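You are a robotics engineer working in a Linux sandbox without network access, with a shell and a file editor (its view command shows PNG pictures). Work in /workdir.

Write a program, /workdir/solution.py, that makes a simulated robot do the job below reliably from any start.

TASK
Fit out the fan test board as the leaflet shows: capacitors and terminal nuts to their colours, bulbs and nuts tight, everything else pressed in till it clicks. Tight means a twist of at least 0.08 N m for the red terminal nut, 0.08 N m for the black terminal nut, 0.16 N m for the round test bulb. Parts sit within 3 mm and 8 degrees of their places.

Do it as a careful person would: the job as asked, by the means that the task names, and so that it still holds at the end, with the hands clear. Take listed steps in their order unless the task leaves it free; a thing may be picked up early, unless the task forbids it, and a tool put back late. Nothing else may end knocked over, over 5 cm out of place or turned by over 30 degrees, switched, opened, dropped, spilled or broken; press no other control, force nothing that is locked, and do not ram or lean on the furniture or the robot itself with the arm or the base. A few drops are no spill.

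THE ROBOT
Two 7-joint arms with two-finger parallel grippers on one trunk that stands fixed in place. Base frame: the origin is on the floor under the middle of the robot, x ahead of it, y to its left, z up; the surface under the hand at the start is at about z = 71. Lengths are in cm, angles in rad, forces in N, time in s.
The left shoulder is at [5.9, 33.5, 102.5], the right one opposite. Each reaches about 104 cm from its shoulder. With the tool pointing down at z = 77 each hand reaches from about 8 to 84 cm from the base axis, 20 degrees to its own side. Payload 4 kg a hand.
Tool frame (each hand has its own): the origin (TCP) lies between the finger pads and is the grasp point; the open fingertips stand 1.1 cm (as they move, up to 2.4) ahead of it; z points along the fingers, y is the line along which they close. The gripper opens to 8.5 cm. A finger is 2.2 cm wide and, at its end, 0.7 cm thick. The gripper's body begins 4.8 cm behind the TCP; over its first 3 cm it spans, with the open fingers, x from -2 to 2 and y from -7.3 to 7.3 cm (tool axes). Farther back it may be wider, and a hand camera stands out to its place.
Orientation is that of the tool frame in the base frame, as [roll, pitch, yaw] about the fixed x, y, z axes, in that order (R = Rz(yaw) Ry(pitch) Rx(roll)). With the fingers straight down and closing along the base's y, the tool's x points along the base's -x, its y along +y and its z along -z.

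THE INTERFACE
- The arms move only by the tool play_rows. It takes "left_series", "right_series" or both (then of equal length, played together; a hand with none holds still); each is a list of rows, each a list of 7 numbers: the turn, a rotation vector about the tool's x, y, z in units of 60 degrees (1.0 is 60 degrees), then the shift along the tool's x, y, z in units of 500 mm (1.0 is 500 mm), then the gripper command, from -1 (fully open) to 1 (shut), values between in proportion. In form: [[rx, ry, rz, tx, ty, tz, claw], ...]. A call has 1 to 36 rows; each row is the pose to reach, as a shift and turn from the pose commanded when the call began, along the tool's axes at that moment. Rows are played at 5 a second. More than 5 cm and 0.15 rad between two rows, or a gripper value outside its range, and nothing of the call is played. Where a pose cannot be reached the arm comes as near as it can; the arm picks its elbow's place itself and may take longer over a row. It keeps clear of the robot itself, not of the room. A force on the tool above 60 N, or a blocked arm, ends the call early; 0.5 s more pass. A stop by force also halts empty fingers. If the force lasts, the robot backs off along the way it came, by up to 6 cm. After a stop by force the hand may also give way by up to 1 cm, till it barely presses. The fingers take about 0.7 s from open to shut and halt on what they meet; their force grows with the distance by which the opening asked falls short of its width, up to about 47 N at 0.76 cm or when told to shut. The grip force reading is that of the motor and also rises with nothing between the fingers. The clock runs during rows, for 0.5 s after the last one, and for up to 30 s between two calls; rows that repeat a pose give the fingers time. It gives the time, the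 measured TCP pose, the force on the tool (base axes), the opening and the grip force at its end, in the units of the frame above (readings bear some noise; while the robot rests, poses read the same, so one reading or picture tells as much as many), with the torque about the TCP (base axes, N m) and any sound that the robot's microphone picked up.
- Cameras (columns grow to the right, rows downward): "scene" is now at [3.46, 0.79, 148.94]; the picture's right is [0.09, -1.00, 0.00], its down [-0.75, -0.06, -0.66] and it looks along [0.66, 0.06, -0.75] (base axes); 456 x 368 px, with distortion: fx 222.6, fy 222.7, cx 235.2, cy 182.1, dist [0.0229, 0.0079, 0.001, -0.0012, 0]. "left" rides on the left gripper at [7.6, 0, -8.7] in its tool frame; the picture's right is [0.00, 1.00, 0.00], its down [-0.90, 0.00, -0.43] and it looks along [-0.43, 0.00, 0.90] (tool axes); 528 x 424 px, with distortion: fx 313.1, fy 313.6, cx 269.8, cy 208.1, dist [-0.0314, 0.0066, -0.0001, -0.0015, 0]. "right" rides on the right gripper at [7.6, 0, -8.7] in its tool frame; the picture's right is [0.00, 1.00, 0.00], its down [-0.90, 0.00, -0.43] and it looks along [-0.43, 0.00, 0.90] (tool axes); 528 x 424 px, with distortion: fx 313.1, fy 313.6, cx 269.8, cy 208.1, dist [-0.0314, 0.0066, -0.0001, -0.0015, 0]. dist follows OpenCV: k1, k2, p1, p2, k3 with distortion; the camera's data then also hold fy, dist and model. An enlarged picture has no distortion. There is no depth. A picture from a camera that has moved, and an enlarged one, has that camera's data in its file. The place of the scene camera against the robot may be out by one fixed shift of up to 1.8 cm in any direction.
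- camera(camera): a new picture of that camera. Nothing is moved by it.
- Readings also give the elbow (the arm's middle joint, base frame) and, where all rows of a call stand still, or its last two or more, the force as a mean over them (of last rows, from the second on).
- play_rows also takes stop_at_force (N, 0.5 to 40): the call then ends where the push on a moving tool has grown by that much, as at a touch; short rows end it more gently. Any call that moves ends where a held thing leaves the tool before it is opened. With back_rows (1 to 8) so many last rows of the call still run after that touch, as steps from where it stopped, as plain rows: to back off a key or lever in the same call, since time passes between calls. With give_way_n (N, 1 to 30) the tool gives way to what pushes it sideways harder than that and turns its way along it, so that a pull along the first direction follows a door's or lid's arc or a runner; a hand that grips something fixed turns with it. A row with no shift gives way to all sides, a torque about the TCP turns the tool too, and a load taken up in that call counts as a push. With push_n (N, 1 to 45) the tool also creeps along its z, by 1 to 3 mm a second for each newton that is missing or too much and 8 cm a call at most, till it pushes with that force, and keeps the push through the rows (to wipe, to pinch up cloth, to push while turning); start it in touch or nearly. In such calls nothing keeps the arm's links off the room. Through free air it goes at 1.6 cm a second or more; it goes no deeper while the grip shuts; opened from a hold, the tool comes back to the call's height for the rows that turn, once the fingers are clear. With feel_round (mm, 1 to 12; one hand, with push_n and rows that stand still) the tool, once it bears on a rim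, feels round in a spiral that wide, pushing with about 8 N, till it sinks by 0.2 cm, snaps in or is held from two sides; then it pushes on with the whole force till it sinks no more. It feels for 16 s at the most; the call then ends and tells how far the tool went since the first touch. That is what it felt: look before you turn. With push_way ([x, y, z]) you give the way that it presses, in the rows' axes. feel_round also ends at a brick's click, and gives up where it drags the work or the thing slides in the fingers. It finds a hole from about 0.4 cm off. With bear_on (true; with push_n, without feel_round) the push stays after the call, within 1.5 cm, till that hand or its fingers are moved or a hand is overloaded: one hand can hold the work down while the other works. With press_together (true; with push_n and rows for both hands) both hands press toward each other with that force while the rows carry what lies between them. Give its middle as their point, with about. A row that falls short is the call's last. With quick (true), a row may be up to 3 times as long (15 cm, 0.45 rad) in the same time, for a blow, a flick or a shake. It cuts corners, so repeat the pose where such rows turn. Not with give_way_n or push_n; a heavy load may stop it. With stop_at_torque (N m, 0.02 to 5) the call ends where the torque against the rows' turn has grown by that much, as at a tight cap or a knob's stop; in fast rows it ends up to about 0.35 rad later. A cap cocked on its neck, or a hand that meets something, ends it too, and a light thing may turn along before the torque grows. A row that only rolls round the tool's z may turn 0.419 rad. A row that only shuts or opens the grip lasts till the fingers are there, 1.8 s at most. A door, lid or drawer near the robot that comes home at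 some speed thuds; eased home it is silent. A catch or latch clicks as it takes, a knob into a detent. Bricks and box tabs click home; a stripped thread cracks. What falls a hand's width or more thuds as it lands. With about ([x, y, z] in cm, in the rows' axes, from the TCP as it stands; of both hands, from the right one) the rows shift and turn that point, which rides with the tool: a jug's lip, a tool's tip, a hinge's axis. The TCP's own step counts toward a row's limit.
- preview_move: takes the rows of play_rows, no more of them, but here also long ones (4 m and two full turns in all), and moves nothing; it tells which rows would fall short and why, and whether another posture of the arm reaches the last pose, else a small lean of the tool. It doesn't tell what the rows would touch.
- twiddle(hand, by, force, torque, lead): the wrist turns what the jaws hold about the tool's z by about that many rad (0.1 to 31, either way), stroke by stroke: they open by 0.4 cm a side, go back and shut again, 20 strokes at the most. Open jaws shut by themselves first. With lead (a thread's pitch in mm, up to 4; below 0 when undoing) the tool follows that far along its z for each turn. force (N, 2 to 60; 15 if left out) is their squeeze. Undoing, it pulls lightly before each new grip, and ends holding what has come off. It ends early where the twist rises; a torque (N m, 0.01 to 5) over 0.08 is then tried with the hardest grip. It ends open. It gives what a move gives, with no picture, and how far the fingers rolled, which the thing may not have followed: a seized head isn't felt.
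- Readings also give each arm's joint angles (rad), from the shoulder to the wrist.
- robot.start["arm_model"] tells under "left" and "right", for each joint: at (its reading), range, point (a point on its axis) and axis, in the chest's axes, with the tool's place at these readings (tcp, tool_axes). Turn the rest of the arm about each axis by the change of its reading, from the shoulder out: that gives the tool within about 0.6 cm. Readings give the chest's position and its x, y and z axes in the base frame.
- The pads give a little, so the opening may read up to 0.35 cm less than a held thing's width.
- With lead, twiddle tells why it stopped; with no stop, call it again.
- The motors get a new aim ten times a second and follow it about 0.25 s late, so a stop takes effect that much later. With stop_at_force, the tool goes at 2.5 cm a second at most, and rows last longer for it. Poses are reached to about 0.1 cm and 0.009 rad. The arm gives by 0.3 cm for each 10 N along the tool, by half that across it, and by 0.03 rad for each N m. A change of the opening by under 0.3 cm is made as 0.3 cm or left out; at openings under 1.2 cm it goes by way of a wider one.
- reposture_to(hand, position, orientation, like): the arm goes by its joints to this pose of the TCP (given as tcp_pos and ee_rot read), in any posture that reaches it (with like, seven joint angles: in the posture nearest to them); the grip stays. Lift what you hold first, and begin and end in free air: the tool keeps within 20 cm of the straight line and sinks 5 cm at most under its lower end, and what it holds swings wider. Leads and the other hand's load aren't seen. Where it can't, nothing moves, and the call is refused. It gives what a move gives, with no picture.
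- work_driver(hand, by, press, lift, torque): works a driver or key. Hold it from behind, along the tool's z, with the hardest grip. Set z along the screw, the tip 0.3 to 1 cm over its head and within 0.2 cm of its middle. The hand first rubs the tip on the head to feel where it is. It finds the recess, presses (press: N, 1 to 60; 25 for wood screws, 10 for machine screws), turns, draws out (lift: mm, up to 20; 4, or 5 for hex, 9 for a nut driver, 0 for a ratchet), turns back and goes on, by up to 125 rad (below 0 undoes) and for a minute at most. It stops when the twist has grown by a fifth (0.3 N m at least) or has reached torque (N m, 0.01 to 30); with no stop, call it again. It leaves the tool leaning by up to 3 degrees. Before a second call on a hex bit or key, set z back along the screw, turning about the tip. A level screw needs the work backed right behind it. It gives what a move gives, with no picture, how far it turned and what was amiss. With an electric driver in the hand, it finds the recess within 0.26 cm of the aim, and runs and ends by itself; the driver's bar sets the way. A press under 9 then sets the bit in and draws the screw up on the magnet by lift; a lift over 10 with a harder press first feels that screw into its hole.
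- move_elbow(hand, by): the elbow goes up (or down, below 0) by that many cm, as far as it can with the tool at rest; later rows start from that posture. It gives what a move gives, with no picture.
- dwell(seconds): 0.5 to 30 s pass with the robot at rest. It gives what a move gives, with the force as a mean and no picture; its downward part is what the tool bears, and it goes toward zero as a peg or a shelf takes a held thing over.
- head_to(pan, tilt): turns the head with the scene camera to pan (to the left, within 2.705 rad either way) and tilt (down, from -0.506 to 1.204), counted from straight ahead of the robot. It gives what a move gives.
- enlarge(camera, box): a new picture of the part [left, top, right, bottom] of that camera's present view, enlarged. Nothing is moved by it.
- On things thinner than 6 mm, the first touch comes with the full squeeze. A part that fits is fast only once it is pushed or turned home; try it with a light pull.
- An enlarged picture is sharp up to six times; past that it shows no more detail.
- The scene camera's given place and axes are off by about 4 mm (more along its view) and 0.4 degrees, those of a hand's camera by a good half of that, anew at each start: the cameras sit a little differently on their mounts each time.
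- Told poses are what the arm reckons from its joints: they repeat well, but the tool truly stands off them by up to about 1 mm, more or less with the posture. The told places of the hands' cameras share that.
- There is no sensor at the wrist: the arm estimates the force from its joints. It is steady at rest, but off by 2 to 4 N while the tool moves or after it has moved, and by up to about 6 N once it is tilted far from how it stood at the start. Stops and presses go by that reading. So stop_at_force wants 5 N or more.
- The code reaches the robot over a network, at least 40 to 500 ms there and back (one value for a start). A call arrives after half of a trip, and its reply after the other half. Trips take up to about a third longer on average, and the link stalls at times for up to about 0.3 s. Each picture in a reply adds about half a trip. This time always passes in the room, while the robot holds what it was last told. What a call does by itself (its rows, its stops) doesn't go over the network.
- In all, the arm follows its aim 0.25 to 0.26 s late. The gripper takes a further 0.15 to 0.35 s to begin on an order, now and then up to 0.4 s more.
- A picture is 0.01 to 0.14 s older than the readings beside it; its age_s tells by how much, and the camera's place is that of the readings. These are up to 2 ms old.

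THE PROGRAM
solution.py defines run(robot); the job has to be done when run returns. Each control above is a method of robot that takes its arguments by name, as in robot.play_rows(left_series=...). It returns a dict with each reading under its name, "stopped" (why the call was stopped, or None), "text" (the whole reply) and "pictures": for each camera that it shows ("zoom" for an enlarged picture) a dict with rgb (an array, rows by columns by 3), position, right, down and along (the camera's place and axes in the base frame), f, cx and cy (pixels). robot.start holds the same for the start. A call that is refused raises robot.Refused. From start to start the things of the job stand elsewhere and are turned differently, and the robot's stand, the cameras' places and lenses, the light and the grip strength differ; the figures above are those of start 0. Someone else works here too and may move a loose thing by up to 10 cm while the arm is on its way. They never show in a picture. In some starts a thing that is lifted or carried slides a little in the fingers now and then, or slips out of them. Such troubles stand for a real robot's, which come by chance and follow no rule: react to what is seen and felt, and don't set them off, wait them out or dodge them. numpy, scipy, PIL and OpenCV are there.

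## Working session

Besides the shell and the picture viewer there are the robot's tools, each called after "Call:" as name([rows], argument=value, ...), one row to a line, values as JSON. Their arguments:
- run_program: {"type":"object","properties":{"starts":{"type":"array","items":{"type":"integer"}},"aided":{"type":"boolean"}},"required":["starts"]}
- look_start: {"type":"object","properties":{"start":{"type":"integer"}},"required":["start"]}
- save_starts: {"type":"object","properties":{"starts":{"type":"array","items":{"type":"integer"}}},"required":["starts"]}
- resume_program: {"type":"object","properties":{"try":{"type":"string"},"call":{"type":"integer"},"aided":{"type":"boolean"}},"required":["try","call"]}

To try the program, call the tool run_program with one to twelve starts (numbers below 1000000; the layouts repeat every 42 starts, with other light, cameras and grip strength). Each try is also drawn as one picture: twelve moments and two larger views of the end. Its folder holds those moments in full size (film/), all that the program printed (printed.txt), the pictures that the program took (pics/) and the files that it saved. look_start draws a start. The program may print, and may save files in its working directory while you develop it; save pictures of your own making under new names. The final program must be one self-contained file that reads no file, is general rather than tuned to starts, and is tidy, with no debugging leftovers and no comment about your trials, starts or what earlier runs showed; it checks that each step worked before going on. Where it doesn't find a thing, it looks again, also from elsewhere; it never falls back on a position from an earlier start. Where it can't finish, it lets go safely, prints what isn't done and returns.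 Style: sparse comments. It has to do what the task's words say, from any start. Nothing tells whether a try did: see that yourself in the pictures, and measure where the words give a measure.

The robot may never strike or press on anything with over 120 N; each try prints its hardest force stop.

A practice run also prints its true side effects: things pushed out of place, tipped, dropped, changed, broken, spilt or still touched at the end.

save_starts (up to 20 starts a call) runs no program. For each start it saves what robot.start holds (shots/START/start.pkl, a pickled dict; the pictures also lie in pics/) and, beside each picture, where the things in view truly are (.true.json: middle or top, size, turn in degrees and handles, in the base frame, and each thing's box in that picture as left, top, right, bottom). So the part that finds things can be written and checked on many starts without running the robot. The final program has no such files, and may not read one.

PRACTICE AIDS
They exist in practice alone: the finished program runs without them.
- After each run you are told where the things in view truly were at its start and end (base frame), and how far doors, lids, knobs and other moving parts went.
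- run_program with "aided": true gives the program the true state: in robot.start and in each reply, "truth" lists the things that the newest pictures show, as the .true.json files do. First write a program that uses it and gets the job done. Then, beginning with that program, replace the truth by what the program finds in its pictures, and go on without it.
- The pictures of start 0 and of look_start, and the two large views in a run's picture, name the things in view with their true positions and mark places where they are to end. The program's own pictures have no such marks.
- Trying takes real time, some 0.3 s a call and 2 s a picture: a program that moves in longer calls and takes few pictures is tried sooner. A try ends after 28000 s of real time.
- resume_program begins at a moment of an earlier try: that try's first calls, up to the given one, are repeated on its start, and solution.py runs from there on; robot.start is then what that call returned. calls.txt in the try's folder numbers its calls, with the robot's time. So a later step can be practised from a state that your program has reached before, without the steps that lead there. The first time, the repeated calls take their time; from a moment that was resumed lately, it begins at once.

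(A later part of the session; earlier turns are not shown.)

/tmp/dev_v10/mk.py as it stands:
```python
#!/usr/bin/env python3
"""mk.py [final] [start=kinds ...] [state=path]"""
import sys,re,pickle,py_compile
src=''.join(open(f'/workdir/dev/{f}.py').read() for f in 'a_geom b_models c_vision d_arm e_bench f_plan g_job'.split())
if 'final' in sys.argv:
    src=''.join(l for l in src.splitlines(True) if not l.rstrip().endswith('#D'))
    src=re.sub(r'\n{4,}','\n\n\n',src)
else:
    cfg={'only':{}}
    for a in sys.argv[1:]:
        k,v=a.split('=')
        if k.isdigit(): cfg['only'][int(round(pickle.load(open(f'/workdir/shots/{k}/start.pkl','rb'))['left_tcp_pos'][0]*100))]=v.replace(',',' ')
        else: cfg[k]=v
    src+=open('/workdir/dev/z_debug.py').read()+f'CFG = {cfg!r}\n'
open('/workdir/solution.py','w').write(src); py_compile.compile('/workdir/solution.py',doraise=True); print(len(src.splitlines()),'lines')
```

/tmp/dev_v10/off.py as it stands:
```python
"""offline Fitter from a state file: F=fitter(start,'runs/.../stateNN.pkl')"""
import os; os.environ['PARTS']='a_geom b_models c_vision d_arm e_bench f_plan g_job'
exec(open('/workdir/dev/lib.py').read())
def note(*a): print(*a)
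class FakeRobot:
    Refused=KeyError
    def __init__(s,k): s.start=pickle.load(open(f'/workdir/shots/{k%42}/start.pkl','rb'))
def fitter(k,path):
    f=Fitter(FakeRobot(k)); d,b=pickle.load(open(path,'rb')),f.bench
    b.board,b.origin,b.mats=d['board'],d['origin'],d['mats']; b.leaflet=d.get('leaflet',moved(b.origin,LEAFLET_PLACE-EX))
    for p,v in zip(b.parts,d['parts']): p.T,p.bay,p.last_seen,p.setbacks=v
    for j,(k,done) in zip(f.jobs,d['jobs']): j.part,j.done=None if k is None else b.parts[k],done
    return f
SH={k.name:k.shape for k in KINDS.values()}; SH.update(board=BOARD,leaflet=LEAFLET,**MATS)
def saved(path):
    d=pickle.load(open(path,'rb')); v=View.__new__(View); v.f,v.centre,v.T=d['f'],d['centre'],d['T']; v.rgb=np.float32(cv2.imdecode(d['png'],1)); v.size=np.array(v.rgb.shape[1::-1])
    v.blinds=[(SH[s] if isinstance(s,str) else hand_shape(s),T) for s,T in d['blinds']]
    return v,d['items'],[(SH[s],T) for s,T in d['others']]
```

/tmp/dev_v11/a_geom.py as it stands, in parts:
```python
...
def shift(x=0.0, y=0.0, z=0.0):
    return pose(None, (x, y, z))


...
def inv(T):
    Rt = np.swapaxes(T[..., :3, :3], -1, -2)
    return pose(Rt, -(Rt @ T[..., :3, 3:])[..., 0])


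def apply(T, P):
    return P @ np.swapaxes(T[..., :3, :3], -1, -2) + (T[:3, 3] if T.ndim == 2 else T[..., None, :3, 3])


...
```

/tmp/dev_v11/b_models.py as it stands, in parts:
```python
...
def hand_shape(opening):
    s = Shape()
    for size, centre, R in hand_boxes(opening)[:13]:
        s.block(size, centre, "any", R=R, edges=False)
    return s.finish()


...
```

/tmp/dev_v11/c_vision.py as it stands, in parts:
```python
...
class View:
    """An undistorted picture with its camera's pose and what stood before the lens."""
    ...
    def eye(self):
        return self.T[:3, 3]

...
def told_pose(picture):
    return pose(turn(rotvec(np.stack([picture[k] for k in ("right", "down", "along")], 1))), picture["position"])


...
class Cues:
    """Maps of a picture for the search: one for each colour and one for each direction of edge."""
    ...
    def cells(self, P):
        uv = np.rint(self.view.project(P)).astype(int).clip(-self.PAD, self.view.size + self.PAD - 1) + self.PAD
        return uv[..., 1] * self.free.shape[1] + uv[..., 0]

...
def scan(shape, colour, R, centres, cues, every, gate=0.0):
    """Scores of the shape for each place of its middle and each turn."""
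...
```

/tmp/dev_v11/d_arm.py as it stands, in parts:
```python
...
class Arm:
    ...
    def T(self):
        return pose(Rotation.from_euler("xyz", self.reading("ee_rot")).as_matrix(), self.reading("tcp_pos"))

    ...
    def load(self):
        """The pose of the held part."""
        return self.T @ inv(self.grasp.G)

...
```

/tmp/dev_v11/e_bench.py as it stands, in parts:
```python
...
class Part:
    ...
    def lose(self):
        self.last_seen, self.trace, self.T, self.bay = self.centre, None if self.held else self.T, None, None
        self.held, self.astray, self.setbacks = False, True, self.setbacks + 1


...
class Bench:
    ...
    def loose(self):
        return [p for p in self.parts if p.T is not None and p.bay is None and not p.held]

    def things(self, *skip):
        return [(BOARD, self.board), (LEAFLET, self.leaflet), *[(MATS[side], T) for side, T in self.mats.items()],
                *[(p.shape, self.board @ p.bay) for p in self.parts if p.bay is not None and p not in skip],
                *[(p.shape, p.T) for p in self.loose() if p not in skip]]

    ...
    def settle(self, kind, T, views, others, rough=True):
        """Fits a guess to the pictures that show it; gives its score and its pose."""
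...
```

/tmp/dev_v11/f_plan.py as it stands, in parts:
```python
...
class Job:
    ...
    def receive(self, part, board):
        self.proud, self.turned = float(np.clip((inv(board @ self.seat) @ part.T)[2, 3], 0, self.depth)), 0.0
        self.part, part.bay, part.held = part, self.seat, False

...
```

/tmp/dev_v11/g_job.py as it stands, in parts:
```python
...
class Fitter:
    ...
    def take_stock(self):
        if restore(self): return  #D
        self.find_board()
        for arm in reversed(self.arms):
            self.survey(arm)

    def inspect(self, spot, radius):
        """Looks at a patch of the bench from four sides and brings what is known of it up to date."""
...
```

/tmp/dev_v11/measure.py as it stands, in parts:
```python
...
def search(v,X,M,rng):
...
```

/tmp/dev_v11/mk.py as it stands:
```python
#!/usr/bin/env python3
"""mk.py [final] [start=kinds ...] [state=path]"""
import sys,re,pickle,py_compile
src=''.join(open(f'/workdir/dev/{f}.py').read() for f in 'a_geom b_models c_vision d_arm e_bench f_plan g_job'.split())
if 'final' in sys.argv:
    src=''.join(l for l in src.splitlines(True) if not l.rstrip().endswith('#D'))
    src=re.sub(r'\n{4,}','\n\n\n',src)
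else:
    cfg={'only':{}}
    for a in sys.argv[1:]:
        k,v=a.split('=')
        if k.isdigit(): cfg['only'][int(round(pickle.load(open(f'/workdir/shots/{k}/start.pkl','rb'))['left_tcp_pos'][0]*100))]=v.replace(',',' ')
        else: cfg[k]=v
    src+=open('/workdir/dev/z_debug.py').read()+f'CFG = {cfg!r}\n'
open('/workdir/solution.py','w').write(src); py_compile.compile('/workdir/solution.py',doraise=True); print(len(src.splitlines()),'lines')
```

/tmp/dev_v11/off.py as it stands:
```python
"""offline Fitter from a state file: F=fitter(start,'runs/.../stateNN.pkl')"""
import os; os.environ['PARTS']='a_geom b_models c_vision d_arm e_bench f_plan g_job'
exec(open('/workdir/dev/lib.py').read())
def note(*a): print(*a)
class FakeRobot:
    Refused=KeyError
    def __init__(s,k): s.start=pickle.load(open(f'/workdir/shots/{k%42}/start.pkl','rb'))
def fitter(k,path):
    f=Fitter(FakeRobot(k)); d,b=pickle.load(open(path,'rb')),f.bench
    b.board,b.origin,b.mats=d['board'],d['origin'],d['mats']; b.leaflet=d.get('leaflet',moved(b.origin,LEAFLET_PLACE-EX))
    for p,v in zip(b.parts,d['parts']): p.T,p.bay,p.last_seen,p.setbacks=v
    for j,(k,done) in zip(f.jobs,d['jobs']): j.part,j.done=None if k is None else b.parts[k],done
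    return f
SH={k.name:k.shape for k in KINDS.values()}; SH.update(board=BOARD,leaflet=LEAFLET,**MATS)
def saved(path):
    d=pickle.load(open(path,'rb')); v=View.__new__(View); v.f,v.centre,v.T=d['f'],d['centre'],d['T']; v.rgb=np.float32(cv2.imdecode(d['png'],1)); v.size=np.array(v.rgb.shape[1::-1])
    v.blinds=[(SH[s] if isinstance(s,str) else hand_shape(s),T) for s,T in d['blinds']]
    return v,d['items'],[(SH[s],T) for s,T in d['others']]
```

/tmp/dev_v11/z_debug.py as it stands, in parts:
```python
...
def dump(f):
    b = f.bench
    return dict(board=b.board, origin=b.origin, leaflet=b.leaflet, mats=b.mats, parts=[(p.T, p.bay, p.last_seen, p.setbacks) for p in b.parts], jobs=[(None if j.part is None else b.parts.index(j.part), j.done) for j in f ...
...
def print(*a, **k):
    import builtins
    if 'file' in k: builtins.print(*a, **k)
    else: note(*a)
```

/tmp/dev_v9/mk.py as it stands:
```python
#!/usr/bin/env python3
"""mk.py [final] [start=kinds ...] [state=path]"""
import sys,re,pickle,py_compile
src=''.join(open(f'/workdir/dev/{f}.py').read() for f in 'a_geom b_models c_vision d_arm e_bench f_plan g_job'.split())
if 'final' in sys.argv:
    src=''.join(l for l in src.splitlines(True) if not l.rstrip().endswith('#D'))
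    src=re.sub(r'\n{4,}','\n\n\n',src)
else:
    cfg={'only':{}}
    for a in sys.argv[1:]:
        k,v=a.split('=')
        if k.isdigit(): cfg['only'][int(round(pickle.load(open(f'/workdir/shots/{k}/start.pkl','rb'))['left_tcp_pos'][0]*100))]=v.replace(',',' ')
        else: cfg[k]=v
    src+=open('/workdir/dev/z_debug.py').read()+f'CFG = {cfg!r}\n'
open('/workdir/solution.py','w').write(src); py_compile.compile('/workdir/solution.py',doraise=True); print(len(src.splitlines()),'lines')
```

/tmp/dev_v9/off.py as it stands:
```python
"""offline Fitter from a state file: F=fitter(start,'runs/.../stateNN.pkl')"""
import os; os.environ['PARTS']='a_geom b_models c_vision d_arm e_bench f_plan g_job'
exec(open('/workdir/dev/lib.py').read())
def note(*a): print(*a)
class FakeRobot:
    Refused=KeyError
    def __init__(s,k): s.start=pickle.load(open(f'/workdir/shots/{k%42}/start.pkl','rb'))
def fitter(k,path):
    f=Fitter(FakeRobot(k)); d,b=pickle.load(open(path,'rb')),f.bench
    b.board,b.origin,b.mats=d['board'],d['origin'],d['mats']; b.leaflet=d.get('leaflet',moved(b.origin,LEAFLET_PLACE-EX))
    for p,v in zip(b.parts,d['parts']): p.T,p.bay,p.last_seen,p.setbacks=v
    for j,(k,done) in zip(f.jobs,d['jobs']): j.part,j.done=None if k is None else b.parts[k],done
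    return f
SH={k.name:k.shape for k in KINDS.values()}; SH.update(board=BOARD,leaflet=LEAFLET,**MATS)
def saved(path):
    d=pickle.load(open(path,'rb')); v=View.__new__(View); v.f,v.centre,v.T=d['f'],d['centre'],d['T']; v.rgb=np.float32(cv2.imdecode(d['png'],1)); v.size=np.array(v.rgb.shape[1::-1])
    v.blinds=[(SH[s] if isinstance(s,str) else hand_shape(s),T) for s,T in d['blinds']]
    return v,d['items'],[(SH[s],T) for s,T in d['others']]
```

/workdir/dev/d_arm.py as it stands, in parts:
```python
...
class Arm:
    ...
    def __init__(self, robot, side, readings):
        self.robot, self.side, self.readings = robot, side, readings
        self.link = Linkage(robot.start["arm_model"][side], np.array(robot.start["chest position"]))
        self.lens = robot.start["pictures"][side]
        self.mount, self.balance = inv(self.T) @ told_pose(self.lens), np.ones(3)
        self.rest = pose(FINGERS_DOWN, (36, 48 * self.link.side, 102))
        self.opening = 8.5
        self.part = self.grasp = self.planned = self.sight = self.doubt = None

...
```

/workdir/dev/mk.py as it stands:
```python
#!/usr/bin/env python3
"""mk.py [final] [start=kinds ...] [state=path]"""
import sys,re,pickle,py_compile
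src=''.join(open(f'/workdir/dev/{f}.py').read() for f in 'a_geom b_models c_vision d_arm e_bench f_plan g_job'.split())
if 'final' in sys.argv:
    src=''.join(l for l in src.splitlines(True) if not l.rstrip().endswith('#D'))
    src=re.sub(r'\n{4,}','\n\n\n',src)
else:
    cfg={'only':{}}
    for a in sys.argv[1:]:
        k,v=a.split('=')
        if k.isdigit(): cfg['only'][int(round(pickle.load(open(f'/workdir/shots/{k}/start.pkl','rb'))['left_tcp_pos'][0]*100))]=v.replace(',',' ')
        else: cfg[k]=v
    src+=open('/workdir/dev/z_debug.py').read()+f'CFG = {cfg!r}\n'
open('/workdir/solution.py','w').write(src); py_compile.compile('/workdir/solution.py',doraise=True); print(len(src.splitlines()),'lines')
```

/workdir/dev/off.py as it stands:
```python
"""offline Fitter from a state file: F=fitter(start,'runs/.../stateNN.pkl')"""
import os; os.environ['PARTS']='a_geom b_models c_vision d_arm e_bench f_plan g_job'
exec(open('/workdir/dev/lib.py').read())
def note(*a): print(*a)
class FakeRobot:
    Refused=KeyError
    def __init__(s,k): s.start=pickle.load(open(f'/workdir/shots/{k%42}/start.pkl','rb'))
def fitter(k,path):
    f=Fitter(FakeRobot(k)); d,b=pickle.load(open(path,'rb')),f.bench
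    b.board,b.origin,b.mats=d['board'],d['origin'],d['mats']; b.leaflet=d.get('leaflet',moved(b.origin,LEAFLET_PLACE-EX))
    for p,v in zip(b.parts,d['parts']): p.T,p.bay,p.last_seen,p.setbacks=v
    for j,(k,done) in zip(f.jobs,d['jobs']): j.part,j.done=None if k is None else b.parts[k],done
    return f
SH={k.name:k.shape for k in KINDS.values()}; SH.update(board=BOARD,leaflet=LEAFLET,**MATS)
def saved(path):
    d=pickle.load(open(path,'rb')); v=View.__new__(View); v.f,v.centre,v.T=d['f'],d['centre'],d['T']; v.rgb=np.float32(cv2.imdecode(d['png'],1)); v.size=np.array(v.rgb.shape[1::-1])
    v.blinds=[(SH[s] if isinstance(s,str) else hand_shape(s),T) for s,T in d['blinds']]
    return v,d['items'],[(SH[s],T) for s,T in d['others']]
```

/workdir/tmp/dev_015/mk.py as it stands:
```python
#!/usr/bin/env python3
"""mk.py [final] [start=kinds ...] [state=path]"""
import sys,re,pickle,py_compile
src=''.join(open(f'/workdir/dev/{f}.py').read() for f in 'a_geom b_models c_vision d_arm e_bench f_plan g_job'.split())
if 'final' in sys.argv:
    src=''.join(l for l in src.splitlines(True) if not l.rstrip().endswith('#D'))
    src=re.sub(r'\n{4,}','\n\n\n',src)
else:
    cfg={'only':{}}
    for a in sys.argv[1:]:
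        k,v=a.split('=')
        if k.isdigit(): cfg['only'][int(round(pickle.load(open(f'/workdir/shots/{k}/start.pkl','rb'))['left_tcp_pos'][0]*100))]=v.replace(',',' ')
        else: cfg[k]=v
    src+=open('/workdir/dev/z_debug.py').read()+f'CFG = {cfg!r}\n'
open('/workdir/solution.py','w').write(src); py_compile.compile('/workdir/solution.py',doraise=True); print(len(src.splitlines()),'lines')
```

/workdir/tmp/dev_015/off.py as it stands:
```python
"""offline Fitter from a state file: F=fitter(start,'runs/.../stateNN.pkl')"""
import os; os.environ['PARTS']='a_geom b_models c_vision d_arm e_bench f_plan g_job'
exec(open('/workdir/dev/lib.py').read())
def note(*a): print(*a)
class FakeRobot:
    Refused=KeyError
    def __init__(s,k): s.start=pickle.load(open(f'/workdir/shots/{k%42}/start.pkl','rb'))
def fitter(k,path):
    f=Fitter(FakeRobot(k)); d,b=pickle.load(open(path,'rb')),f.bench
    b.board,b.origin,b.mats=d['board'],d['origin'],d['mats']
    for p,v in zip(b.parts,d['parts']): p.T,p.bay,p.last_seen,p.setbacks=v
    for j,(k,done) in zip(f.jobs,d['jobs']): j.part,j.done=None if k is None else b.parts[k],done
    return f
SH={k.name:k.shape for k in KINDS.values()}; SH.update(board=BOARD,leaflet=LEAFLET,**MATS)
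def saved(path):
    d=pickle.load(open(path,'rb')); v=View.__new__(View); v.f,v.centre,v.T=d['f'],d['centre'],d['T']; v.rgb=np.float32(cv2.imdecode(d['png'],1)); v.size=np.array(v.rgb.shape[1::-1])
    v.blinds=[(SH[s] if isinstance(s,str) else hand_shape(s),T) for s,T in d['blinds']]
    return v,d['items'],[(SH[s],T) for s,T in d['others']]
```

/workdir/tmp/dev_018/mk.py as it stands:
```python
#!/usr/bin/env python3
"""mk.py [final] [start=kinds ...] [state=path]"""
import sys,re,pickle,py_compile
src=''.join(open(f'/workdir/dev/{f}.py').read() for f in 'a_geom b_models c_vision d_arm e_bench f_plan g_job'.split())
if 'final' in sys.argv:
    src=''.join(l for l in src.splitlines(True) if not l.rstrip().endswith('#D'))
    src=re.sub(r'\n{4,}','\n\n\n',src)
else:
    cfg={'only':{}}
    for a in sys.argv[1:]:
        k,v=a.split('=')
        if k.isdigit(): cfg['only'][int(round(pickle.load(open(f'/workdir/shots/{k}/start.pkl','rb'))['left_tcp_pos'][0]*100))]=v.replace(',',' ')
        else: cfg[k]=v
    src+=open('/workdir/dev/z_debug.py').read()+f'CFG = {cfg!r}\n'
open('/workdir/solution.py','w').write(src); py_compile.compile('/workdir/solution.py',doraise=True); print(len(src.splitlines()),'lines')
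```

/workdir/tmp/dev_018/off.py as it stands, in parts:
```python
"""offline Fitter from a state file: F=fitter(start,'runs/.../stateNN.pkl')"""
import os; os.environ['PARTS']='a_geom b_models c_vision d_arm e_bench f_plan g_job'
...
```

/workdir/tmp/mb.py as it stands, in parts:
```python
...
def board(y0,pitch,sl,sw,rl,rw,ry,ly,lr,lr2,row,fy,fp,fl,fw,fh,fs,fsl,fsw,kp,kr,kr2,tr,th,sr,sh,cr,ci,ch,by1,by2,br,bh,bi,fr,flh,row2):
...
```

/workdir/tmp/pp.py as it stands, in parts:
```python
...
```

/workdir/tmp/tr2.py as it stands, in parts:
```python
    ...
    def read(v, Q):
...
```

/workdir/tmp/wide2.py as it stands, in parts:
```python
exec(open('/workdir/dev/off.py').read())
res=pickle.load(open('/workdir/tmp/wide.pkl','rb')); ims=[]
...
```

```bash
cd /workdir; cat > dev/replay.py <<'E'
"""Replays the wide pictures of a run through the vision: F=replay('runs/032_start38')"""
exec(open('/workdir/dev/off.py').read())
import glob,json
from PIL import Image
def snap(*a,**k): pass
def restore(f): return False
def picture(f):
    p=json.load(open(f[:-4]+'.json')); p['rgb']=np.asarray(Image.open(f).convert('RGB')); return p
def wide(run): return sorted([f for f in glob.glob(f'/workdir/{run}/pics/*.png') if ('_left' in f or '_right' in f) and '/000_' not in f],key=lambda f:int(f.split('/')[-1].split('_')[0]))
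def view_of(F,f):
    arm=F.arms['_right' in f]; p=picture(f); T=told_pose(p)@inv(arm.nominal)
    return View(p,T@arm.mount,arm.balance,[(hand_shape(8.5),T)])
def replay(run,k):
    F=Fitter(FakeRobot(k)); F.robot.start['pictures']={c:picture(f'/workdir/{run}/pics/000_{c}.png') for c in ('scene','left','right')}
    for a in F.arms: a.nominal=a.mount; a.rise=lambda r:None
    F.queue=wide(run)
    F.view_from=lambda *a,**k:view_of(F,F.queue.pop(0))
    F.take_stock(); return F
E
cat > tmp/r38.py <<'E'
exec(open('/workdir/dev/replay.py').read())
t=time.time(); F=replay('runs/032_start38',38); print(time.time()-t)
b=F.bench
pickle.dump(dict(board=b.board,origin=b.origin,leaflet=b.leaflet,mats=b.mats,parts=[(p.T,p.bay,p.last_seen,p.setbacks) for p in b.parts],jobs=[(None,False) for j in F.jobs],arms=[(a.mount,a.balance,a.nominal) for a in F.arms]),open('/workdir/tmp/s38.pkl','wb'))
E
python3 tmp/r38.py
```

```text
board 0.2999874005747124 [56.3  -1.4  75.52] [(0.3, -1), (0.15, -2), (0.12, 180), (0.12, -10), (0.11, 89), (0.11, -1), (0.09, -17)]
origin [56.   -1.65 75.5 ] leaflet 0.5718804106057538 [21.24 -3.58]
calib right [ 0.14 -0.13  0.1 ] [-0.06  0.07  0.13] [55.58 -1.03 75.5 ] [ 0.  -0.  -0.1] 0.5420043290225159
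mat [ 49.23 -31.48  71.57] [(0.7, 0), (0.62, 180), (0.24, 180), (0.22, 0), (0.21, 90), (0.21, -90), (0.17, 90)] origin [55.58 -1.03 75.5 ]
found rocke[ 56.2 -32.1  72.8]0.72 rocke[ 34.5 -40.   72.4]0.72 rocke[ 47.6 -33.6  72.8]0.68 rocke[ 36.6 -19.1  72.7]0.51 regul[ 48.4 -21.9  73.6]0.53 knob[ 38.6 -10.4  71.9]0.52 lens[ 54.2 -25.2  72.5]0.54 white[ 71.6 -34.4  72. ]0.73 yello[ 67.7 -27.8  72. ]0.58 blue [ 70.5 -28.   72. ]0.52 green[ 68.1 -39.2  71.9]0.51
calib left [0.07 0.05 0.35] [ 0.14 -0.02 -0.19] [55.55 -0.86 75.5 ] [-0.  -0.  -0.1] 0.6213872012968762
mat [49.47 31.67 71.6 ] [(0.45, 0), (0.3, -180), (0.13, 90), (0.13, 0), (0.13, 0), (0.1, -89), (0.1, -180)] origin [55.55 -0.86 75.5 ]
found fuse[49.9 39.7 73.7]0.65 fuse[50.  31.7 73.7]0.58 fuse[45.2 23.4 72.7]0.50 link[47.3 35.6 72.5]0.65 link[39.3 11.4 71.6]0.31 red n[39.2 28.4 72.5]0.49 black[37.4 23.8 72.5]0.50 bulb[59.  36.8 75.3]0.68 bulb[59.  26.7 75.4]0.63
35.31154751777649
```

```bash
cd /workdir; cat > tmp/r38b.py <<'E'
exec(open('/workdir/dev/replay.py').read())
F=fitter(38,'/workdir/tmp/s38.pkl'); b=F.bench
for a,v in zip(F.arms,pickle.load(open('/workdir/tmp/s38.pkl','rb'))['arms']): a.mount,a.balance,a.nominal=v; a.rise=lambda r:None
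for p,j in list(zip(b.parts,F.jobs))[:5]:
    p.T=b.board@j.seat; j.receive(p,b.board); j.done=True
knob=b.parts[5]; knob.lose()
F.queue=[f for f in wide('runs/032_start38') if int(f.split('/')[-1].split('_')[0])>=258]
F.view_from=lambda *a,**k:view_of(F,F.queue.pop(0))
views=[view_of(F,f) for f in F.queue[:4]]
F.inspect(knob.last_seen,13)
for p in b.loose(): print(p.kind.name,p.centre,getattr(p,'score',None),eul(p.T))
print([(round(float(s),2),k.name,apply(T,k.shape.middle).round(1),eul(T)) for s,T,k in b.left_over[::-1]])
# truth by hand
cues=[Cues(v,1.0) for v in views]
for y in np.arange(-6,1,0.5):
  for x in np.arange(36,41,0.5):
    c=np.array([[x,y,71.9]])
    s=scan(knob.shape,knob.kind.colour,np.eye(3)[None],c,cues,3,0)[0,0]
    if s>0.08: print(x,y,s,[round(float(k.maps[knob.kind.colour].take(k.cells(c))[0]/255),2) for k in cues],b.settle(knob.kind,shift(x,y,71),views,b.things(knob))[0])
E
python3 tmp/r38b.py
```

```text
  board moved [ 0.01 -0.17  0.  ] [ 0.   0.  -0.1]
inspect [ 38.66 -10.16  71.  ] missing []
knob [39.05 -1.44 71.94] 0.44754920064283155 [ 0.9 -0.1 -0. ]
lens [ 54.16 -25.    72.49] None [  86.9    0.2 -174. ]
white capacitor [ 71.57 -34.43  72.04] None [ 89.3   0.1 179.4]
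yellow capacitor [ 67.73 -27.84  71.98] None [ 88.   -0.1 -27. ]
blue capacitor [ 70.52 -27.96  72.04] None [ 89.3   0.2 164.5]
green capacitor [ 68.13 -39.2   71.89] None [ 87.9  -0.  -62.6]
fuse [49.93 39.68 73.67] None [2.  0.3 0.4]
fuse [49.99 31.68 73.67] None [ 1.8 -1.6  0.3]
fuse [45.24 23.43 72.69] None [91.3 -0.  29.1]
link [47.26 35.56 72.45] None [88.3 -1.7 19.2]
link [39.41 11.28 71.64] None [ 92.9   0.1 109.3]
red nut [39.21 28.37 72.48] None [ 0.5 -0.2 -0.1]
black nut [37.35 23.76 72.49] None [ 1.2 -0.3  0.2]
bulb [59.05 36.77 75.34] None [ 1.4 -2.7 -0.2]
bulb [59.04 26.69 75.38] None [-0.7  0.6  0.1]
[(0.23, 'knob', array([ 34.8, -23.6,  71.9]), array([98.1, -0.1, 85.4])), (0.2, 'knob', array([ 34.7, -21.2,  71.9]), array([92.2,  0.1, 91.3])), (0.2, 'knob', array([ 34.8, -20.2,  72.2]), array([103.2,  -2.2, -89. ])), (0.2, 'knob', array([ 34.6, -21.9,  72.4]), array([112.2,  -1.9, -87.6])), (0.2, 'knob', array([ 34.7, -19.9,  71.9]), array([91. ,  0. , 90.7])), (0.2, 'knob', array([ 34.6, -19.3,  72.4]), array([113.7,  -1.5, -82.8])), (0.19, 'knob', array([ 34.6, -21.2,  71.7]), array([89.4, -0. ,  1.4])), (0.18, 'knob', array([ 34.7, -23. ,  72. ]), array([ 92.6,  -0. , -80.5])), (0.16, 'knob', array([ 34.7, -20.6,  72. ]), array([ 86.4,  -0.1, -84.3])), (0.16, 'knob', array([ 47.8, -14.9,  76.5]), array([86.1,  0.1, 50.4])), (0.15, 'knob', array([ 34.7, -23.1,  71.7]), array([-177.9,   -7.7,   -0.7])), (0.15, 'knob', array([32.6, -1.8, 71.8]), array([83.8, -0.1, 89.6])), (0.13, 'knob', array([ 48.5, -14.6,  76.6]), array([ 86.6,  -0.1, 127.9])), (0.12, 'knob', array([ 48.4, -14.6,  76.7]), array([88. , -0.1,  8.5])), (0.11, 'knob', array([ 48.5, -14.6,  76.4]), array([-178.2,   -0.7,    0.1])), (0.11, 'knob', array([ 34.7, -21.3,  71.8]), array([179.7,  -7.5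,  -1.1])), (0.11, 'knob', array([ 48.6, -14.5,  76.4]), array([ 93.1,   0. , 175.6])), (0.1, 'knob', array([44.4, -9.7, 72.2]), array([91.3, -0. , 85.9]))]
39.0 -2.0 0.1174291 [0.4, 0.79, 0.3, 0.15] 0.44731235674044195
38.5 -1.5 0.1172685 [0.46, 0.21, 0.03, 0.24] 0.44731287154093824
39.0 -1.5 0.3273363 [0.03, 0.06, 0.03, 0.16] 0.4469877250857651
39.5 -1.5 0.15586752 [0.03, 0.14, 0.05, 0.18] 0.44760921529150577
39.0 -1.0 0.13661493 [0.03, 0.05, 0.03, 0.12] 0.4474207576094539
39.5 -1.0 0.09414576 [0.03, 0.05, 0.03, 0.15] 0.44761058029900674
```

```bash
cd /workdir; python3 - <<'E'
import glob,json
fs=sorted(glob.glob('runs/032_start41/pics/*.json'),key=lambda f:int(f.split('/')[-1].split('_')[0]))
print(' '.join(f"{f.split('/')[-1][:-5].replace('_zoom','z').replace('_left','L').replace('_right','R')}({json.load(open(f))['position'][0]:.0f},{json.load(open(f))['position'][1]:.0f})" for f in fs[25:]))
E
grep -v -E "play_rows|enlarge|camera" runs/032_start41/calls.txt; ls runs/032_start41/film
```

```text
060z(57,-25) 066z(58,-27) 069z(64,16) 073z(72,-1) 082z(73,3) 084z(78,-11) 085z(78,-11) 087z(78,-11) 088z(78,-11) 095z(78,-11) 100z(78,-11) 108z(68,-39) 114z(68,-39) 118z(64,-0) 121z(76,24) 130z(76,20) 132z(72,-16) 133z(72,-16) 135z(72,-16) 136z(72,-16) 143z(71,-15) 149z(78,-16) 157z(53,-50) 162z(53,-50) 166z(62,0) 169z(77,24) 177z(77,20) 179z(68,-20) 180z(68,-20) 183z(68,-20) 184z(68,-20) 195z(65,-63) 200z(65,-62) 203z(69,-58) 210z(69,-58) 215z(69,-58) 218z(70,-1) 222z(58,23) 229z(59,19) 232z(66,-17) 239z(70,-10) 245z(70,-10) 248z(71,-17) 249z(71,-17) 251z(70,-17) 252z(70,-17) 259z(70,-17) 262z(70,-17) 266z(70,-17) 275z(61,-32) 280z(62,-31) 283z(75,0) 284z(75,0) 286z(75,0) 287z(75,0) 294z(75,0) 298z(76,0) 305z(57,-49) 311z(58,-49) 314z(75,-1) 315z(75,-1) 317z(75,-1) 318z(75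,-1) 324z(75,-1) 328z(76,0) 336z(49,-26) 341z(48,-26) 344z(69,-1) 348z(63,25) 355z(64,20) 357z(74,-9) 358z(74,-9) 360z(74,-9) 361z(74,-9) 372z(74,-27) 377z(75,-28) 380z(69,12) 384z(69,26) 391z(69,21) 393z(79,-12) 394z(79,-12) 396z(79,-12) 397z(79,-12) 404z(79,-12) 407z(79,-12) 412z(83,-11) 421z(80,-36) 423z(80,-36) 428z(80,-36) 431z(68,10) 434z(68,27) 441z(68,22) 444z(79,-17) 445z(79,-17) 447z(78,-16) 448z(78,-16) 454z(78,-16) 461z(66,-38) 467z(69,-38) 470z(70,-39) 476z(63,-41) 478z(63,-45) 483z(63,-41) 486z(66,-26) 487z(66,-26) 490z(66,-26) 491z(66,-26) 497z(66,-26) 504z(83,-49) 509z(84,-49) 512z(70,-43) 519z(63,-50) 521z(63,-49) 526z(63,-45) 529z(68,-33) 530z(68,-33) 532z(68,-34) 533z(68,-34) 539z(68,-33) 547z(68,35) 552z(68,36) 555z(63,-14) 556z(63,-14) 558z(63,-14) 559z(63,-14) 565z(63,-14) 572z(67,27) 578z(67,28) 581z(63,-10) 582z(63,-10) 584z(63,-9) 585z(63,-9) 591z(63,-10) 598z(46,5) 603z(47,5) 607z(68,25) 610z(58,1) 617z(59,4) 619z(71,2) 620z(71,2) 622z(71,2) 623z(71,2) 629z(71,2) 637z(62,18) 642z(62,19) 645z(68,25) 648z(58,4) 655z(59,6) 657z(71,-11) 658z(71,-11) 660z(70,-11) 661z(70,-11) 672z(56,24) 677z(57,22) 680z(64,19) 683z(73,4) 690z(74,7) 692z(70,-16) 693z(70,-16) 695z(70,-16) 696z(70,-16) 702z(70,-16) 708z(70,-16) 716z(66,8) 721z(66,8) 724z(64,16) 731z(51,16) 736z(51,16) 739z(69,-16) 740z(69,-16) 742z(69,-17) 743z(69,-17) 756z(55,-20) 806z(64,14) 811z(64,14) 814z(59,4) 821z(53,8) 826z(53,8) 829z(58,-19) 830z(58,-19) 832z(57,-19) 833z(57,-19) 845z(55,-24) 894z(62,11) 897L(63,15) 899L(72,5) 901L(76,16) 903L(72,25) 905z(72,38) 910z(73,35) 915z(66,-8) 916z(66,-8) 919z(67,-8) 920z(67,-8) 934z(79,-5) 1025z(72,28) 1030z(73,25) 1035z(66,1) 1036z(66,1) 1038z(66,1) 1039z(66,1) 1053z(79,2)
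745 1476.7 s twiddle
832 1677.2 s twiddle
00_0s.png
01_69s.png
02_135s.png
03_215s.png
04_336s.png
05_473s.png
06_739s.png
07_968s.png
08_1196s.png
09_1478s.png
10_1731s.png
11_2125s.png
```

View /workdir/runs/032_start41/film.png

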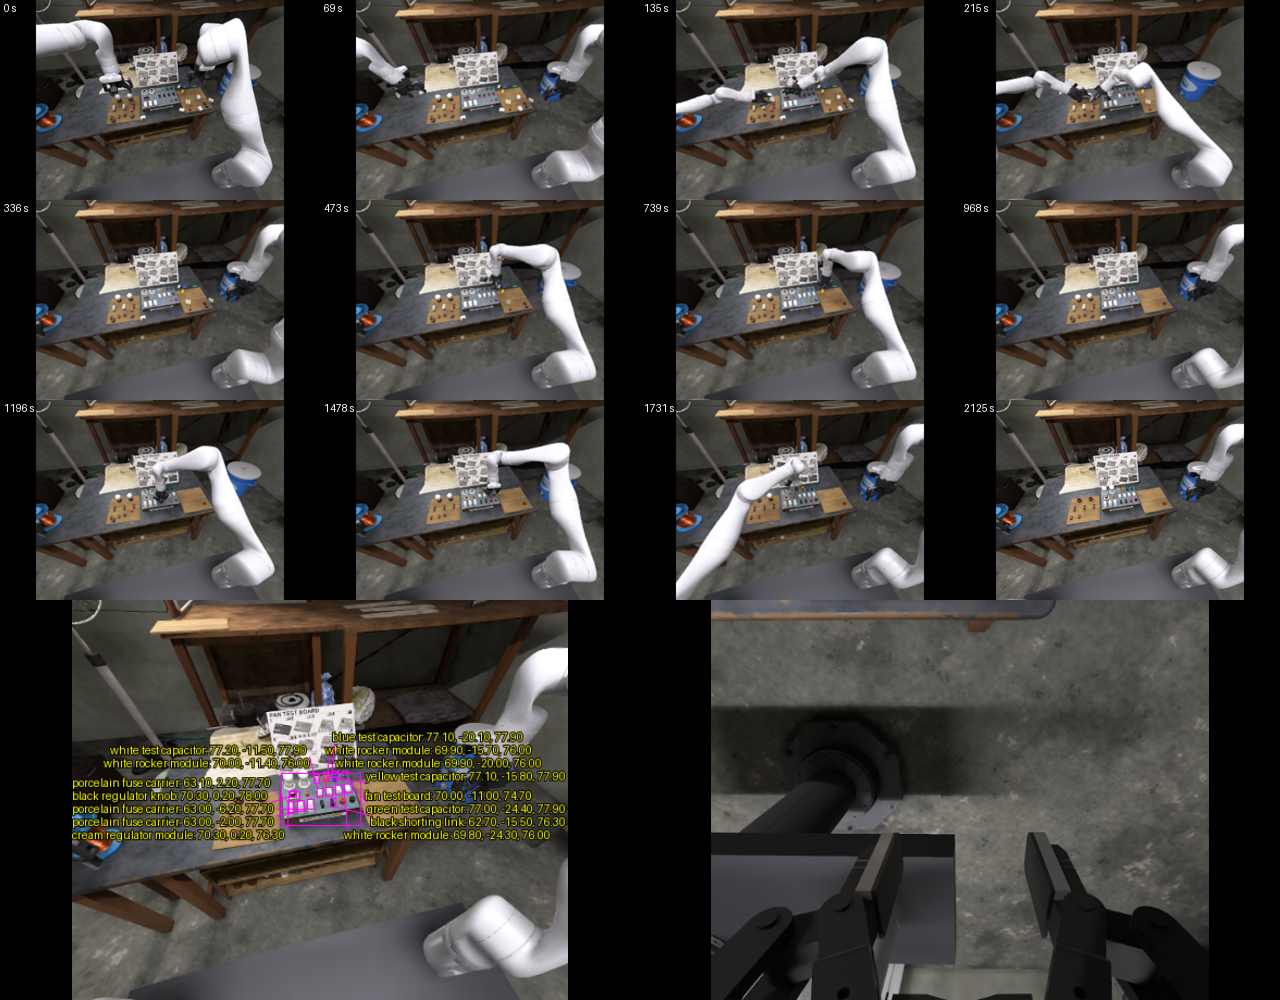

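```bash
cd /workdir; cp solution.py /tmp/final_v11.py; cp solution.py tmp/final_v11.py; python3 dev/mk.py
```

```text
2695 lines
```

Call:
run_program(starts=[41])

```text
start 41: the program ran to its end; ended at 2288 s after 1164 calls; force stops 0; side effects: none; picture: runs/034_start41/film.png
truly, at the start (base frame, cm): fan test board middle [70.5, -11.0, 74.7], turned -90.0 degrees; white rocker module middle [51.6, -42.1, 72.9], turned 170.0 degrees; white rocker module middle [53.9, -27.2, 72.6], turned 90.0 degrees; white rocker module middle [63.9, -46.5, 72.9], turned -125.0 degrees; white rocker module middle [58.4, -55.7, 72.6], turned -90.0 degrees; cream regulator module middle [60.1, -34.7, 73.7], turned 156.0 degrees; black regulator knob middle [53.2, -49.3, 72.7], turned 165.0 degrees; red neon lens middle [52.8, -34.1, 72.6], turned 30.0 degrees; white test capacitor middle [82.1, -33.3, 72.2], turned -35.0 degrees; yellow test capacitor middle [74.2, -34.7, 73.0], turned -106.0 degrees; blue test capacitor middle [80.9, -39.3, 72.2], turned -95.0 degrees; green test capacitor middle [79.3, -49.2, 72.2], turned 91.0 degrees; porcelain fuse carrier middle [67.4, 28.0, 73.7], turned -93.0 degrees; porcelain fuse carrier middle [67.0, 20.1, 73.7], turned -93.0 degrees; porcelain fuse carrier middle [53.7, 5.4, 72.0], turned 8.0 degrees; black shorting link middle [56.0, 28.4, 72.5], turned 103.0 degrees
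truly, at the end (base frame, cm): fan test board middle [70.3, -10.9, 74.7], turned -90.0 degrees; white rocker module middle [70.2, -19.9, 76.0], turned -90.0 degrees; white rocker module middle [70.3, -11.3, 76.0], turned 90.0 degrees; white rocker module middle [70.2, -15.6, 76.0], turned -90.0 degrees; white rocker module middle [70.2, -24.2, 76.0], turned 90.0 degrees; cream regulator module middle [70.3, 0.3, 76.3], turned 90.0 degrees; black regulator knob middle [70.3, 0.3, 78.0], turned 134.0 degrees; red neon lens middle [70.3, -5.9, 75.9], turned -57.0 degrees; white test capacitor middle [77.5, -11.4, 77.9], turned -45.0 degrees; yellow test capacitor middle [77.4, -15.6, 77.9], turned -7.0 degrees; blue test capacitor middle [77.4, -19.9, 77.9], turned -77.0 degrees; green test capacitor middle [77.4, -24.3, 77.9], turned 44.0 degrees; porcelain fuse carrier middle [63.2, -2.1, 77.7], turned 90.0 degrees; porcelain fuse carrier middle [63.1, -6.3, 77.7], turned -90.0 degrees; porcelain fuse carrier middle [63.2, 2.1, 77.7], turned -90.0 degrees; black shorting link middle [63.0, -15.6, 76.3], turned 90.0 degrees
```

```bash
cd /workdir; grep -E "SETBACK|Not done|Traceback|THUMB|PUSHED|=====|!" runs/034_start41/log.txt | cut -c1-170; python3 - <<'E'
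import re,numpy as np
rows=[]
for l in open('/workdir/runs/034_start41/mycalls.txt'):
    m=re.search(r" F \[([^\]]*)\]",l)
    if m:
        f=np.linalg.norm([float(x) for x in m.group(1).split(',')]); rows.append((f,l[:210]))
for f,l in sorted(rows,reverse=True)[:10]: print(round(f,1),l)
E
```

```text
   91.2 ===== 0 rocker at (0.0, -0.4) on the board cpu 34 real 105
  161.1   PUSHED rocker [-0.01  0.03  0.29] 0.66 False [-3.1 -1.8 24.4]
  175.7   THUMB rocker right 0 35 [ 0.01 -0.   -0.08] True [-4.3 -2.  32. ]
  179.4 ===== 1 rocker at (0.0, -4.7) on the board cpu 38 real 198
  236.4   PUSHED rocker [0.04 0.03 0.4 ] 1.15 False [-1.7  0.6 22.6]
  259.0   THUMB rocker right 0 35 [ 0.03 -0.12 -0.09] True [-4.6 -0.8 33.4]
  263.0 ===== 2 rocker at (0.0, -9.0) on the board cpu 41 real 294
  334.2     ! left play_rows  {'the left tool went since the first touch': [-0.19, 0.06, -0.41]}
  339.0   PUSHED rocker [-0.12  0.1  -0.12] 0.3 True [-0.5  0.9 23.9]
  344.4 ===== 3 rocker at (0.0, -13.3) on the board cpu 43 real 401
  452.7   PUSHED rocker [0.03 0.03 0.32] 0.95 False [-6.3  0.2 25. ]
  467.2   THUMB rocker right 0 35 [0.17 0.03 0.32] False [-3.2 -0.2 34.5]
  469.4   THUMB rocker right 0 45 [ 0.04  0.01 -0.11] True [-2.2  0.5 43.9]
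  473.3 ===== 4 regulator at (0.0, 11.2) on the board cpu 48 real 549
  503.1   PUSHED regulator [ 0.   -0.05  0.3 ] 1.19 False [-5.7 -3.4 24.4]
  517.8   THUMB regulator right -15 35 [ 0.19 -0.01  0.02] True [-6.5 -2.7 31.9]
  521.5 ===== 5 knob at (0.0, 11.2) on the board cpu 49 real 609
  550.1   PUSHED knob [ 0.07 -0.03  0.11] 1.62 False [-4.2 -2.7 25.1]
  564.8   THUMB knob right -15 35 [-0.01 -0.04 -0.04] True [-3.7 -2.6 31.2]
  568.5 ===== 6 lens at (0.0, 5.0) on the board cpu 50 real 665
  627.4   PUSHED lens [0.   0.06 0.1 ] 1.04 True [-2.4  2.6 24.3]
  633.1 ===== 7 white capacitor at (7.2, -0.4) on the board cpu 52 real 738
  705.8   PUSHED white capacitor [ 0.39 -0.3   0.43] 3.61 False [-2.7 -0.5 24.4]
  729.5   THUMB white capacitor right -15 35 [0.27 0.22 0.46] False [-4.7  0.5 33. ]
  732.3     ! right play_rows stopped in row 8 (right hand): the arm was blocked; the commanded pose is now the measured one {'heard': 'snap'}
  732.3   THUMB white capacitor right -15 45 [-0.06  0.19  0.03] True [-2.1  0.9  2. ]
  736.0 ===== 8 yellow capacitor at (7.2, -4.7) on the board cpu 55 real 862
  792.6   PUSHED yellow capacitor [-0.   -0.01 -0.04] 0.78 True [-3.6  0.9 20.3]
  798.1 ===== 9 blue capacitor at (7.2, -9.0) on the board cpu 57 real 937
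  901.6   PUSHED blue capacitor [ 0.29 -0.08 -0.03] 5.06 True [-1.4 -0.2 21.2]
  906.7 ===== 10 green capacitor at (7.2, -13.3) on the board cpu 62 real 1069
 1039.6   PUSHED green capacitor [ 0.02 -0.03  0.05] 2.77 True [-4.8  1.1 24.9]
 1045.0 ===== 11 fuse at (-7.2, 4.6) on the board cpu 68 real 1224
 1090.9     ! left play_rows  {'the left tool went since the first touch': [0.0, 0.03, -0.45]}
 1095.7   PUSHED fuse [ 0.03  0.06 -0.02] 0.74 True [-3.2  1.2 26.2]
 1101.2 ===== 12 fuse at (-7.2, 8.8) on the board cpu 70 real 1303
 1135.9   PUSHED fuse [ 0.09 -0.06  0.03] 0.35 True [-2.8  0.9 24.2]
 1140.9 ===== 13 fuse at (-7.2, 13.0) on the board cpu 71 real 1353
 1217.1     ! right play_rows  {'the right tool went since the first touch': [-0.05, 0.5, -0.01]}
 1240.2   PUSHED fuse [-0.46  0.01  0.06] 0.64 True [-2.4 -1.5 25.1]
 1245.6 ===== 14 link at (-7.2, -0.4) on the board cpu 73 real 1505
 1308.4   PUSHED link [-0.03  0.03 -0.11] 0.12 True [-2.9 -0.8 24.8]
 1313.8 ===== 15 link at (-7.2, -4.7) on the board cpu 75 real 1579
 1369.9   PUSHED link [0.05 0.04 0.05] 0.39 False [-3.   0.4 25.5]
 1385.5   THUMB link right 0 35 [-0.05 -0.01 -0.  ] True [-3.6  1.5 33.2]
 1389.2 ===== 16 red nut at (-7.2, -9.2) on the board cpu 76 real 1658
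 1592.1     ! right twiddle the twist at the wrist rose to the torque asked for {'fingers rolled': 0.017, 'strokes': 2}
 1594.0 ===== 17 black nut at (-7.2, -13.5) on the board cpu 79 real 1946
 1831.4     ! right twiddle the twist at the wrist rose to the torque asked for {'fingers rolled': 0.017, 'strokes': 2}
 1833.3 ===== 18 bulb at (7.2, 5.5) on the board cpu 81 real 2285
 1838.2 SETBACK the bulb is not where it was
 1966.9     ! left play_rows stopped in row 9 (left hand): the torque grew by the amount asked; the commanded pose is now the measured one 
 2064.4     ! left play_rows stopped in row 9 (left hand): the torque grew by the amount asked; the commanded pose is now the measured one 
 2071.8     ! left play_rows stopped in row 4 (left hand): the torque grew by the amount asked; the commanded pose is now the measured one 
 2077.7     ! left play_rows stopped in row 3 (left hand): the torque grew by the amount asked; the commanded pose is now the measured one 
 2080.8 ===== 19 bulb at (7.2, 12.2) on the board cpu 88 real 2593
 2179.8     ! left play_rows stopped in row 7 (left hand): the torque grew by the amount asked; the commanded pose is now the measured one 
 2222.9     ! left play_rows stopped in row 14 (left hand): the torque grew by the amount asked; the commanded pose is now the measured one 
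 2273.7     ! left play_rows stopped in row 3 (left hand): the torque grew by the amount asked; the commanded pose is now the measured one 
 2279.1     ! left play_rows stopped in row 2 (left hand): the torque grew by the amount asked; the commanded pose is now the measured one 
 2282.4 ===== 20 None cpu 92 real 2861
44.0   469.4 play_rows {'right_series': 8, 'push_n': 45, 'push_way': [-0.0, 0.02, 1.0], 'give_way_n': 3} p [70.33, -24.22, 79.79] F [-2.2, 0.5, 43.9] M [-0.27, 0.13, -0.04] w 0.0 40.0 q [0.255, 1.025, 0.288, 1.018, 
34.6   467.2 play_rows {'right_series': 8, 'push_n': 35, 'push_way': [-0.0, 0.0, 1.0], 'give_way_n': 3} p [70.46, -24.2, 80.22] F [-3.2, -0.2, 34.5] M [-0.26, 0.2, 0.0] w 0.0 40.3 q [0.251, 1.033, 0.29, 0.983, -0.27
33.7   259.0 play_rows {'right_series': 8, 'push_n': 35, 'push_way': [0.0, -0.0, 1.0], 'give_way_n': 3} p [70.49, -15.8, 79.83] F [-4.6, -0.8, 33.4] M [-0.28, 0.09, 0.06] w 0.0 40.3 q [0.291, 1.093, 0.098, 0.841, -0
33.4  1385.5 play_rows {'right_series': 8, 'push_n': 35, 'push_way': [-0.0, 0.0, 1.0], 'give_way_n': 3} p [63.03, -15.68, 80.37] F [-3.6, 1.5, 33.2] M [-0.35, 0.01, 0.01] w 0.0 40.1 q [0.155, 0.934, -0.283, 1.227, 0
33.3   729.5 play_rows {'right_series': 8, 'push_n': 35, 'push_way': [-0.27, -0.0, 0.96], 'give_way_n': 3} p [78.08, -11.19, 83.21] F [-4.7, 0.5, 33.0] M [-0.19, 0.05, -0.1] w 0.0 39.7 q [0.225, 1.098, -0.314, 0.803
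32.7   517.8 play_rows {'right_series': 8, 'push_n': 35, 'push_way': [-0.25, -0.0, 0.97], 'give_way_n': 3} p [70.85, 0.21, 80.78] F [-6.5, -2.7, 31.9] M [-0.21, 0.11, -0.01] w 0.0 39.6 q [0.555, 1.052, 0.072, 0.937,
32.3   175.7 play_rows {'right_series': 8, 'push_n': 35, 'push_way': [-0.0, -0.0, 1.0], 'give_way_n': 3} p [70.43, -11.4, 79.85] F [-4.3, -2.0, 32.0] M [-0.12, 0.25, 0.07] w 0.0 40.3 q [0.44, 1.131, 0.365, 0.782, -0
31.5   564.8 play_rows {'right_series': 8, 'push_n': 35, 'push_way': [-0.26, -0.0, 0.97], 'give_way_n': 3} p [70.66, 0.19, 81.45] F [-3.7, -2.6, 31.2] M [-0.1, 0.22, 0.08] w 0.0 39.7 q [0.565, 1.047, 0.11, 0.927, 0.
26.4  1095.7 play_rows {'left_series': 8, 'push_n': 26, 'push_way': [0.01, -0.0, 1.0], 'give_way_n': 3} p [63.28, -6.27, 79.35] F [-3.2, 1.2, 26.2] M [-0.05, 0.31, 0.54] w 4.59 49.3 q [0.572, 1.182, -0.084, 0.658, 0
25.8   452.7 play_rows {'right_series': 8, 'push_n': 26, 'push_way': [0.0, 0.0, 1.0], 'give_way_n': 3} p [70.28, -24.15, 78.4] F [-6.3, 0.2, 25.0] M [-0.09, -0.09, 0.09] w 4.0 50.0 q [0.25, 1.051, 0.279, 1.007, -0.2
```

```bash
cd /workdir; python3 - <<'E'
a=[l.split() for l in open('runs/032_start41/calls.txt')]; b=[l.split() for l in open('runs/034_start41/calls.txt')]
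for k,(x,y) in enumerate(zip(a,b)):
    if x[3]!=y[3]: print('diverge',x,y); break
print(a[k-5:k+5]); print(b[k-5:k+5])
E
python3 tmp/pp.py 032_start41 6 95-100 143-149 259-266 294-298 324-328 393-412 454 497 539 702-708 && echo ok
```

```text
diverge ['161', '328.0', 's', 'play_rows'] ['161', '336.6', 's', 'enlarge']
[['156', '318.1', 's', 'play_rows'], ['157', '319.0', 's', 'play_rows'], ['158', '322.3', 's', 'play_rows'], ['159', '324.5', 's', 'play_rows'], ['160', '326.8', 's', 'play_rows'], ['161', '328.0', 's', 'play_rows'], ['162', '329.5', 's', 'play_rows'], ['163', '336.4', 's', 'play_rows'], ['164', '339.3', 's', 'play_rows'], ['165', '339.4', 's', 'enlarge']]
[['156', '313.7', 's', 'play_rows'], ['157', '314.6', 's', 'play_rows'], ['158', '316.8', 's', 'play_rows'], ['159', '334.2', 's', 'play_rows'], ['160', '336.5', 's', 'play_rows'], ['161', '336.6', 's', 'enlarge'], ['162', '339.0', 's', 'play_rows'], ['163', '341.3', 's', 'play_rows'], ['164', '342.9', 's', 'play_rows'], ['165', '344.4', 's', 'play_rows']]
ok
```

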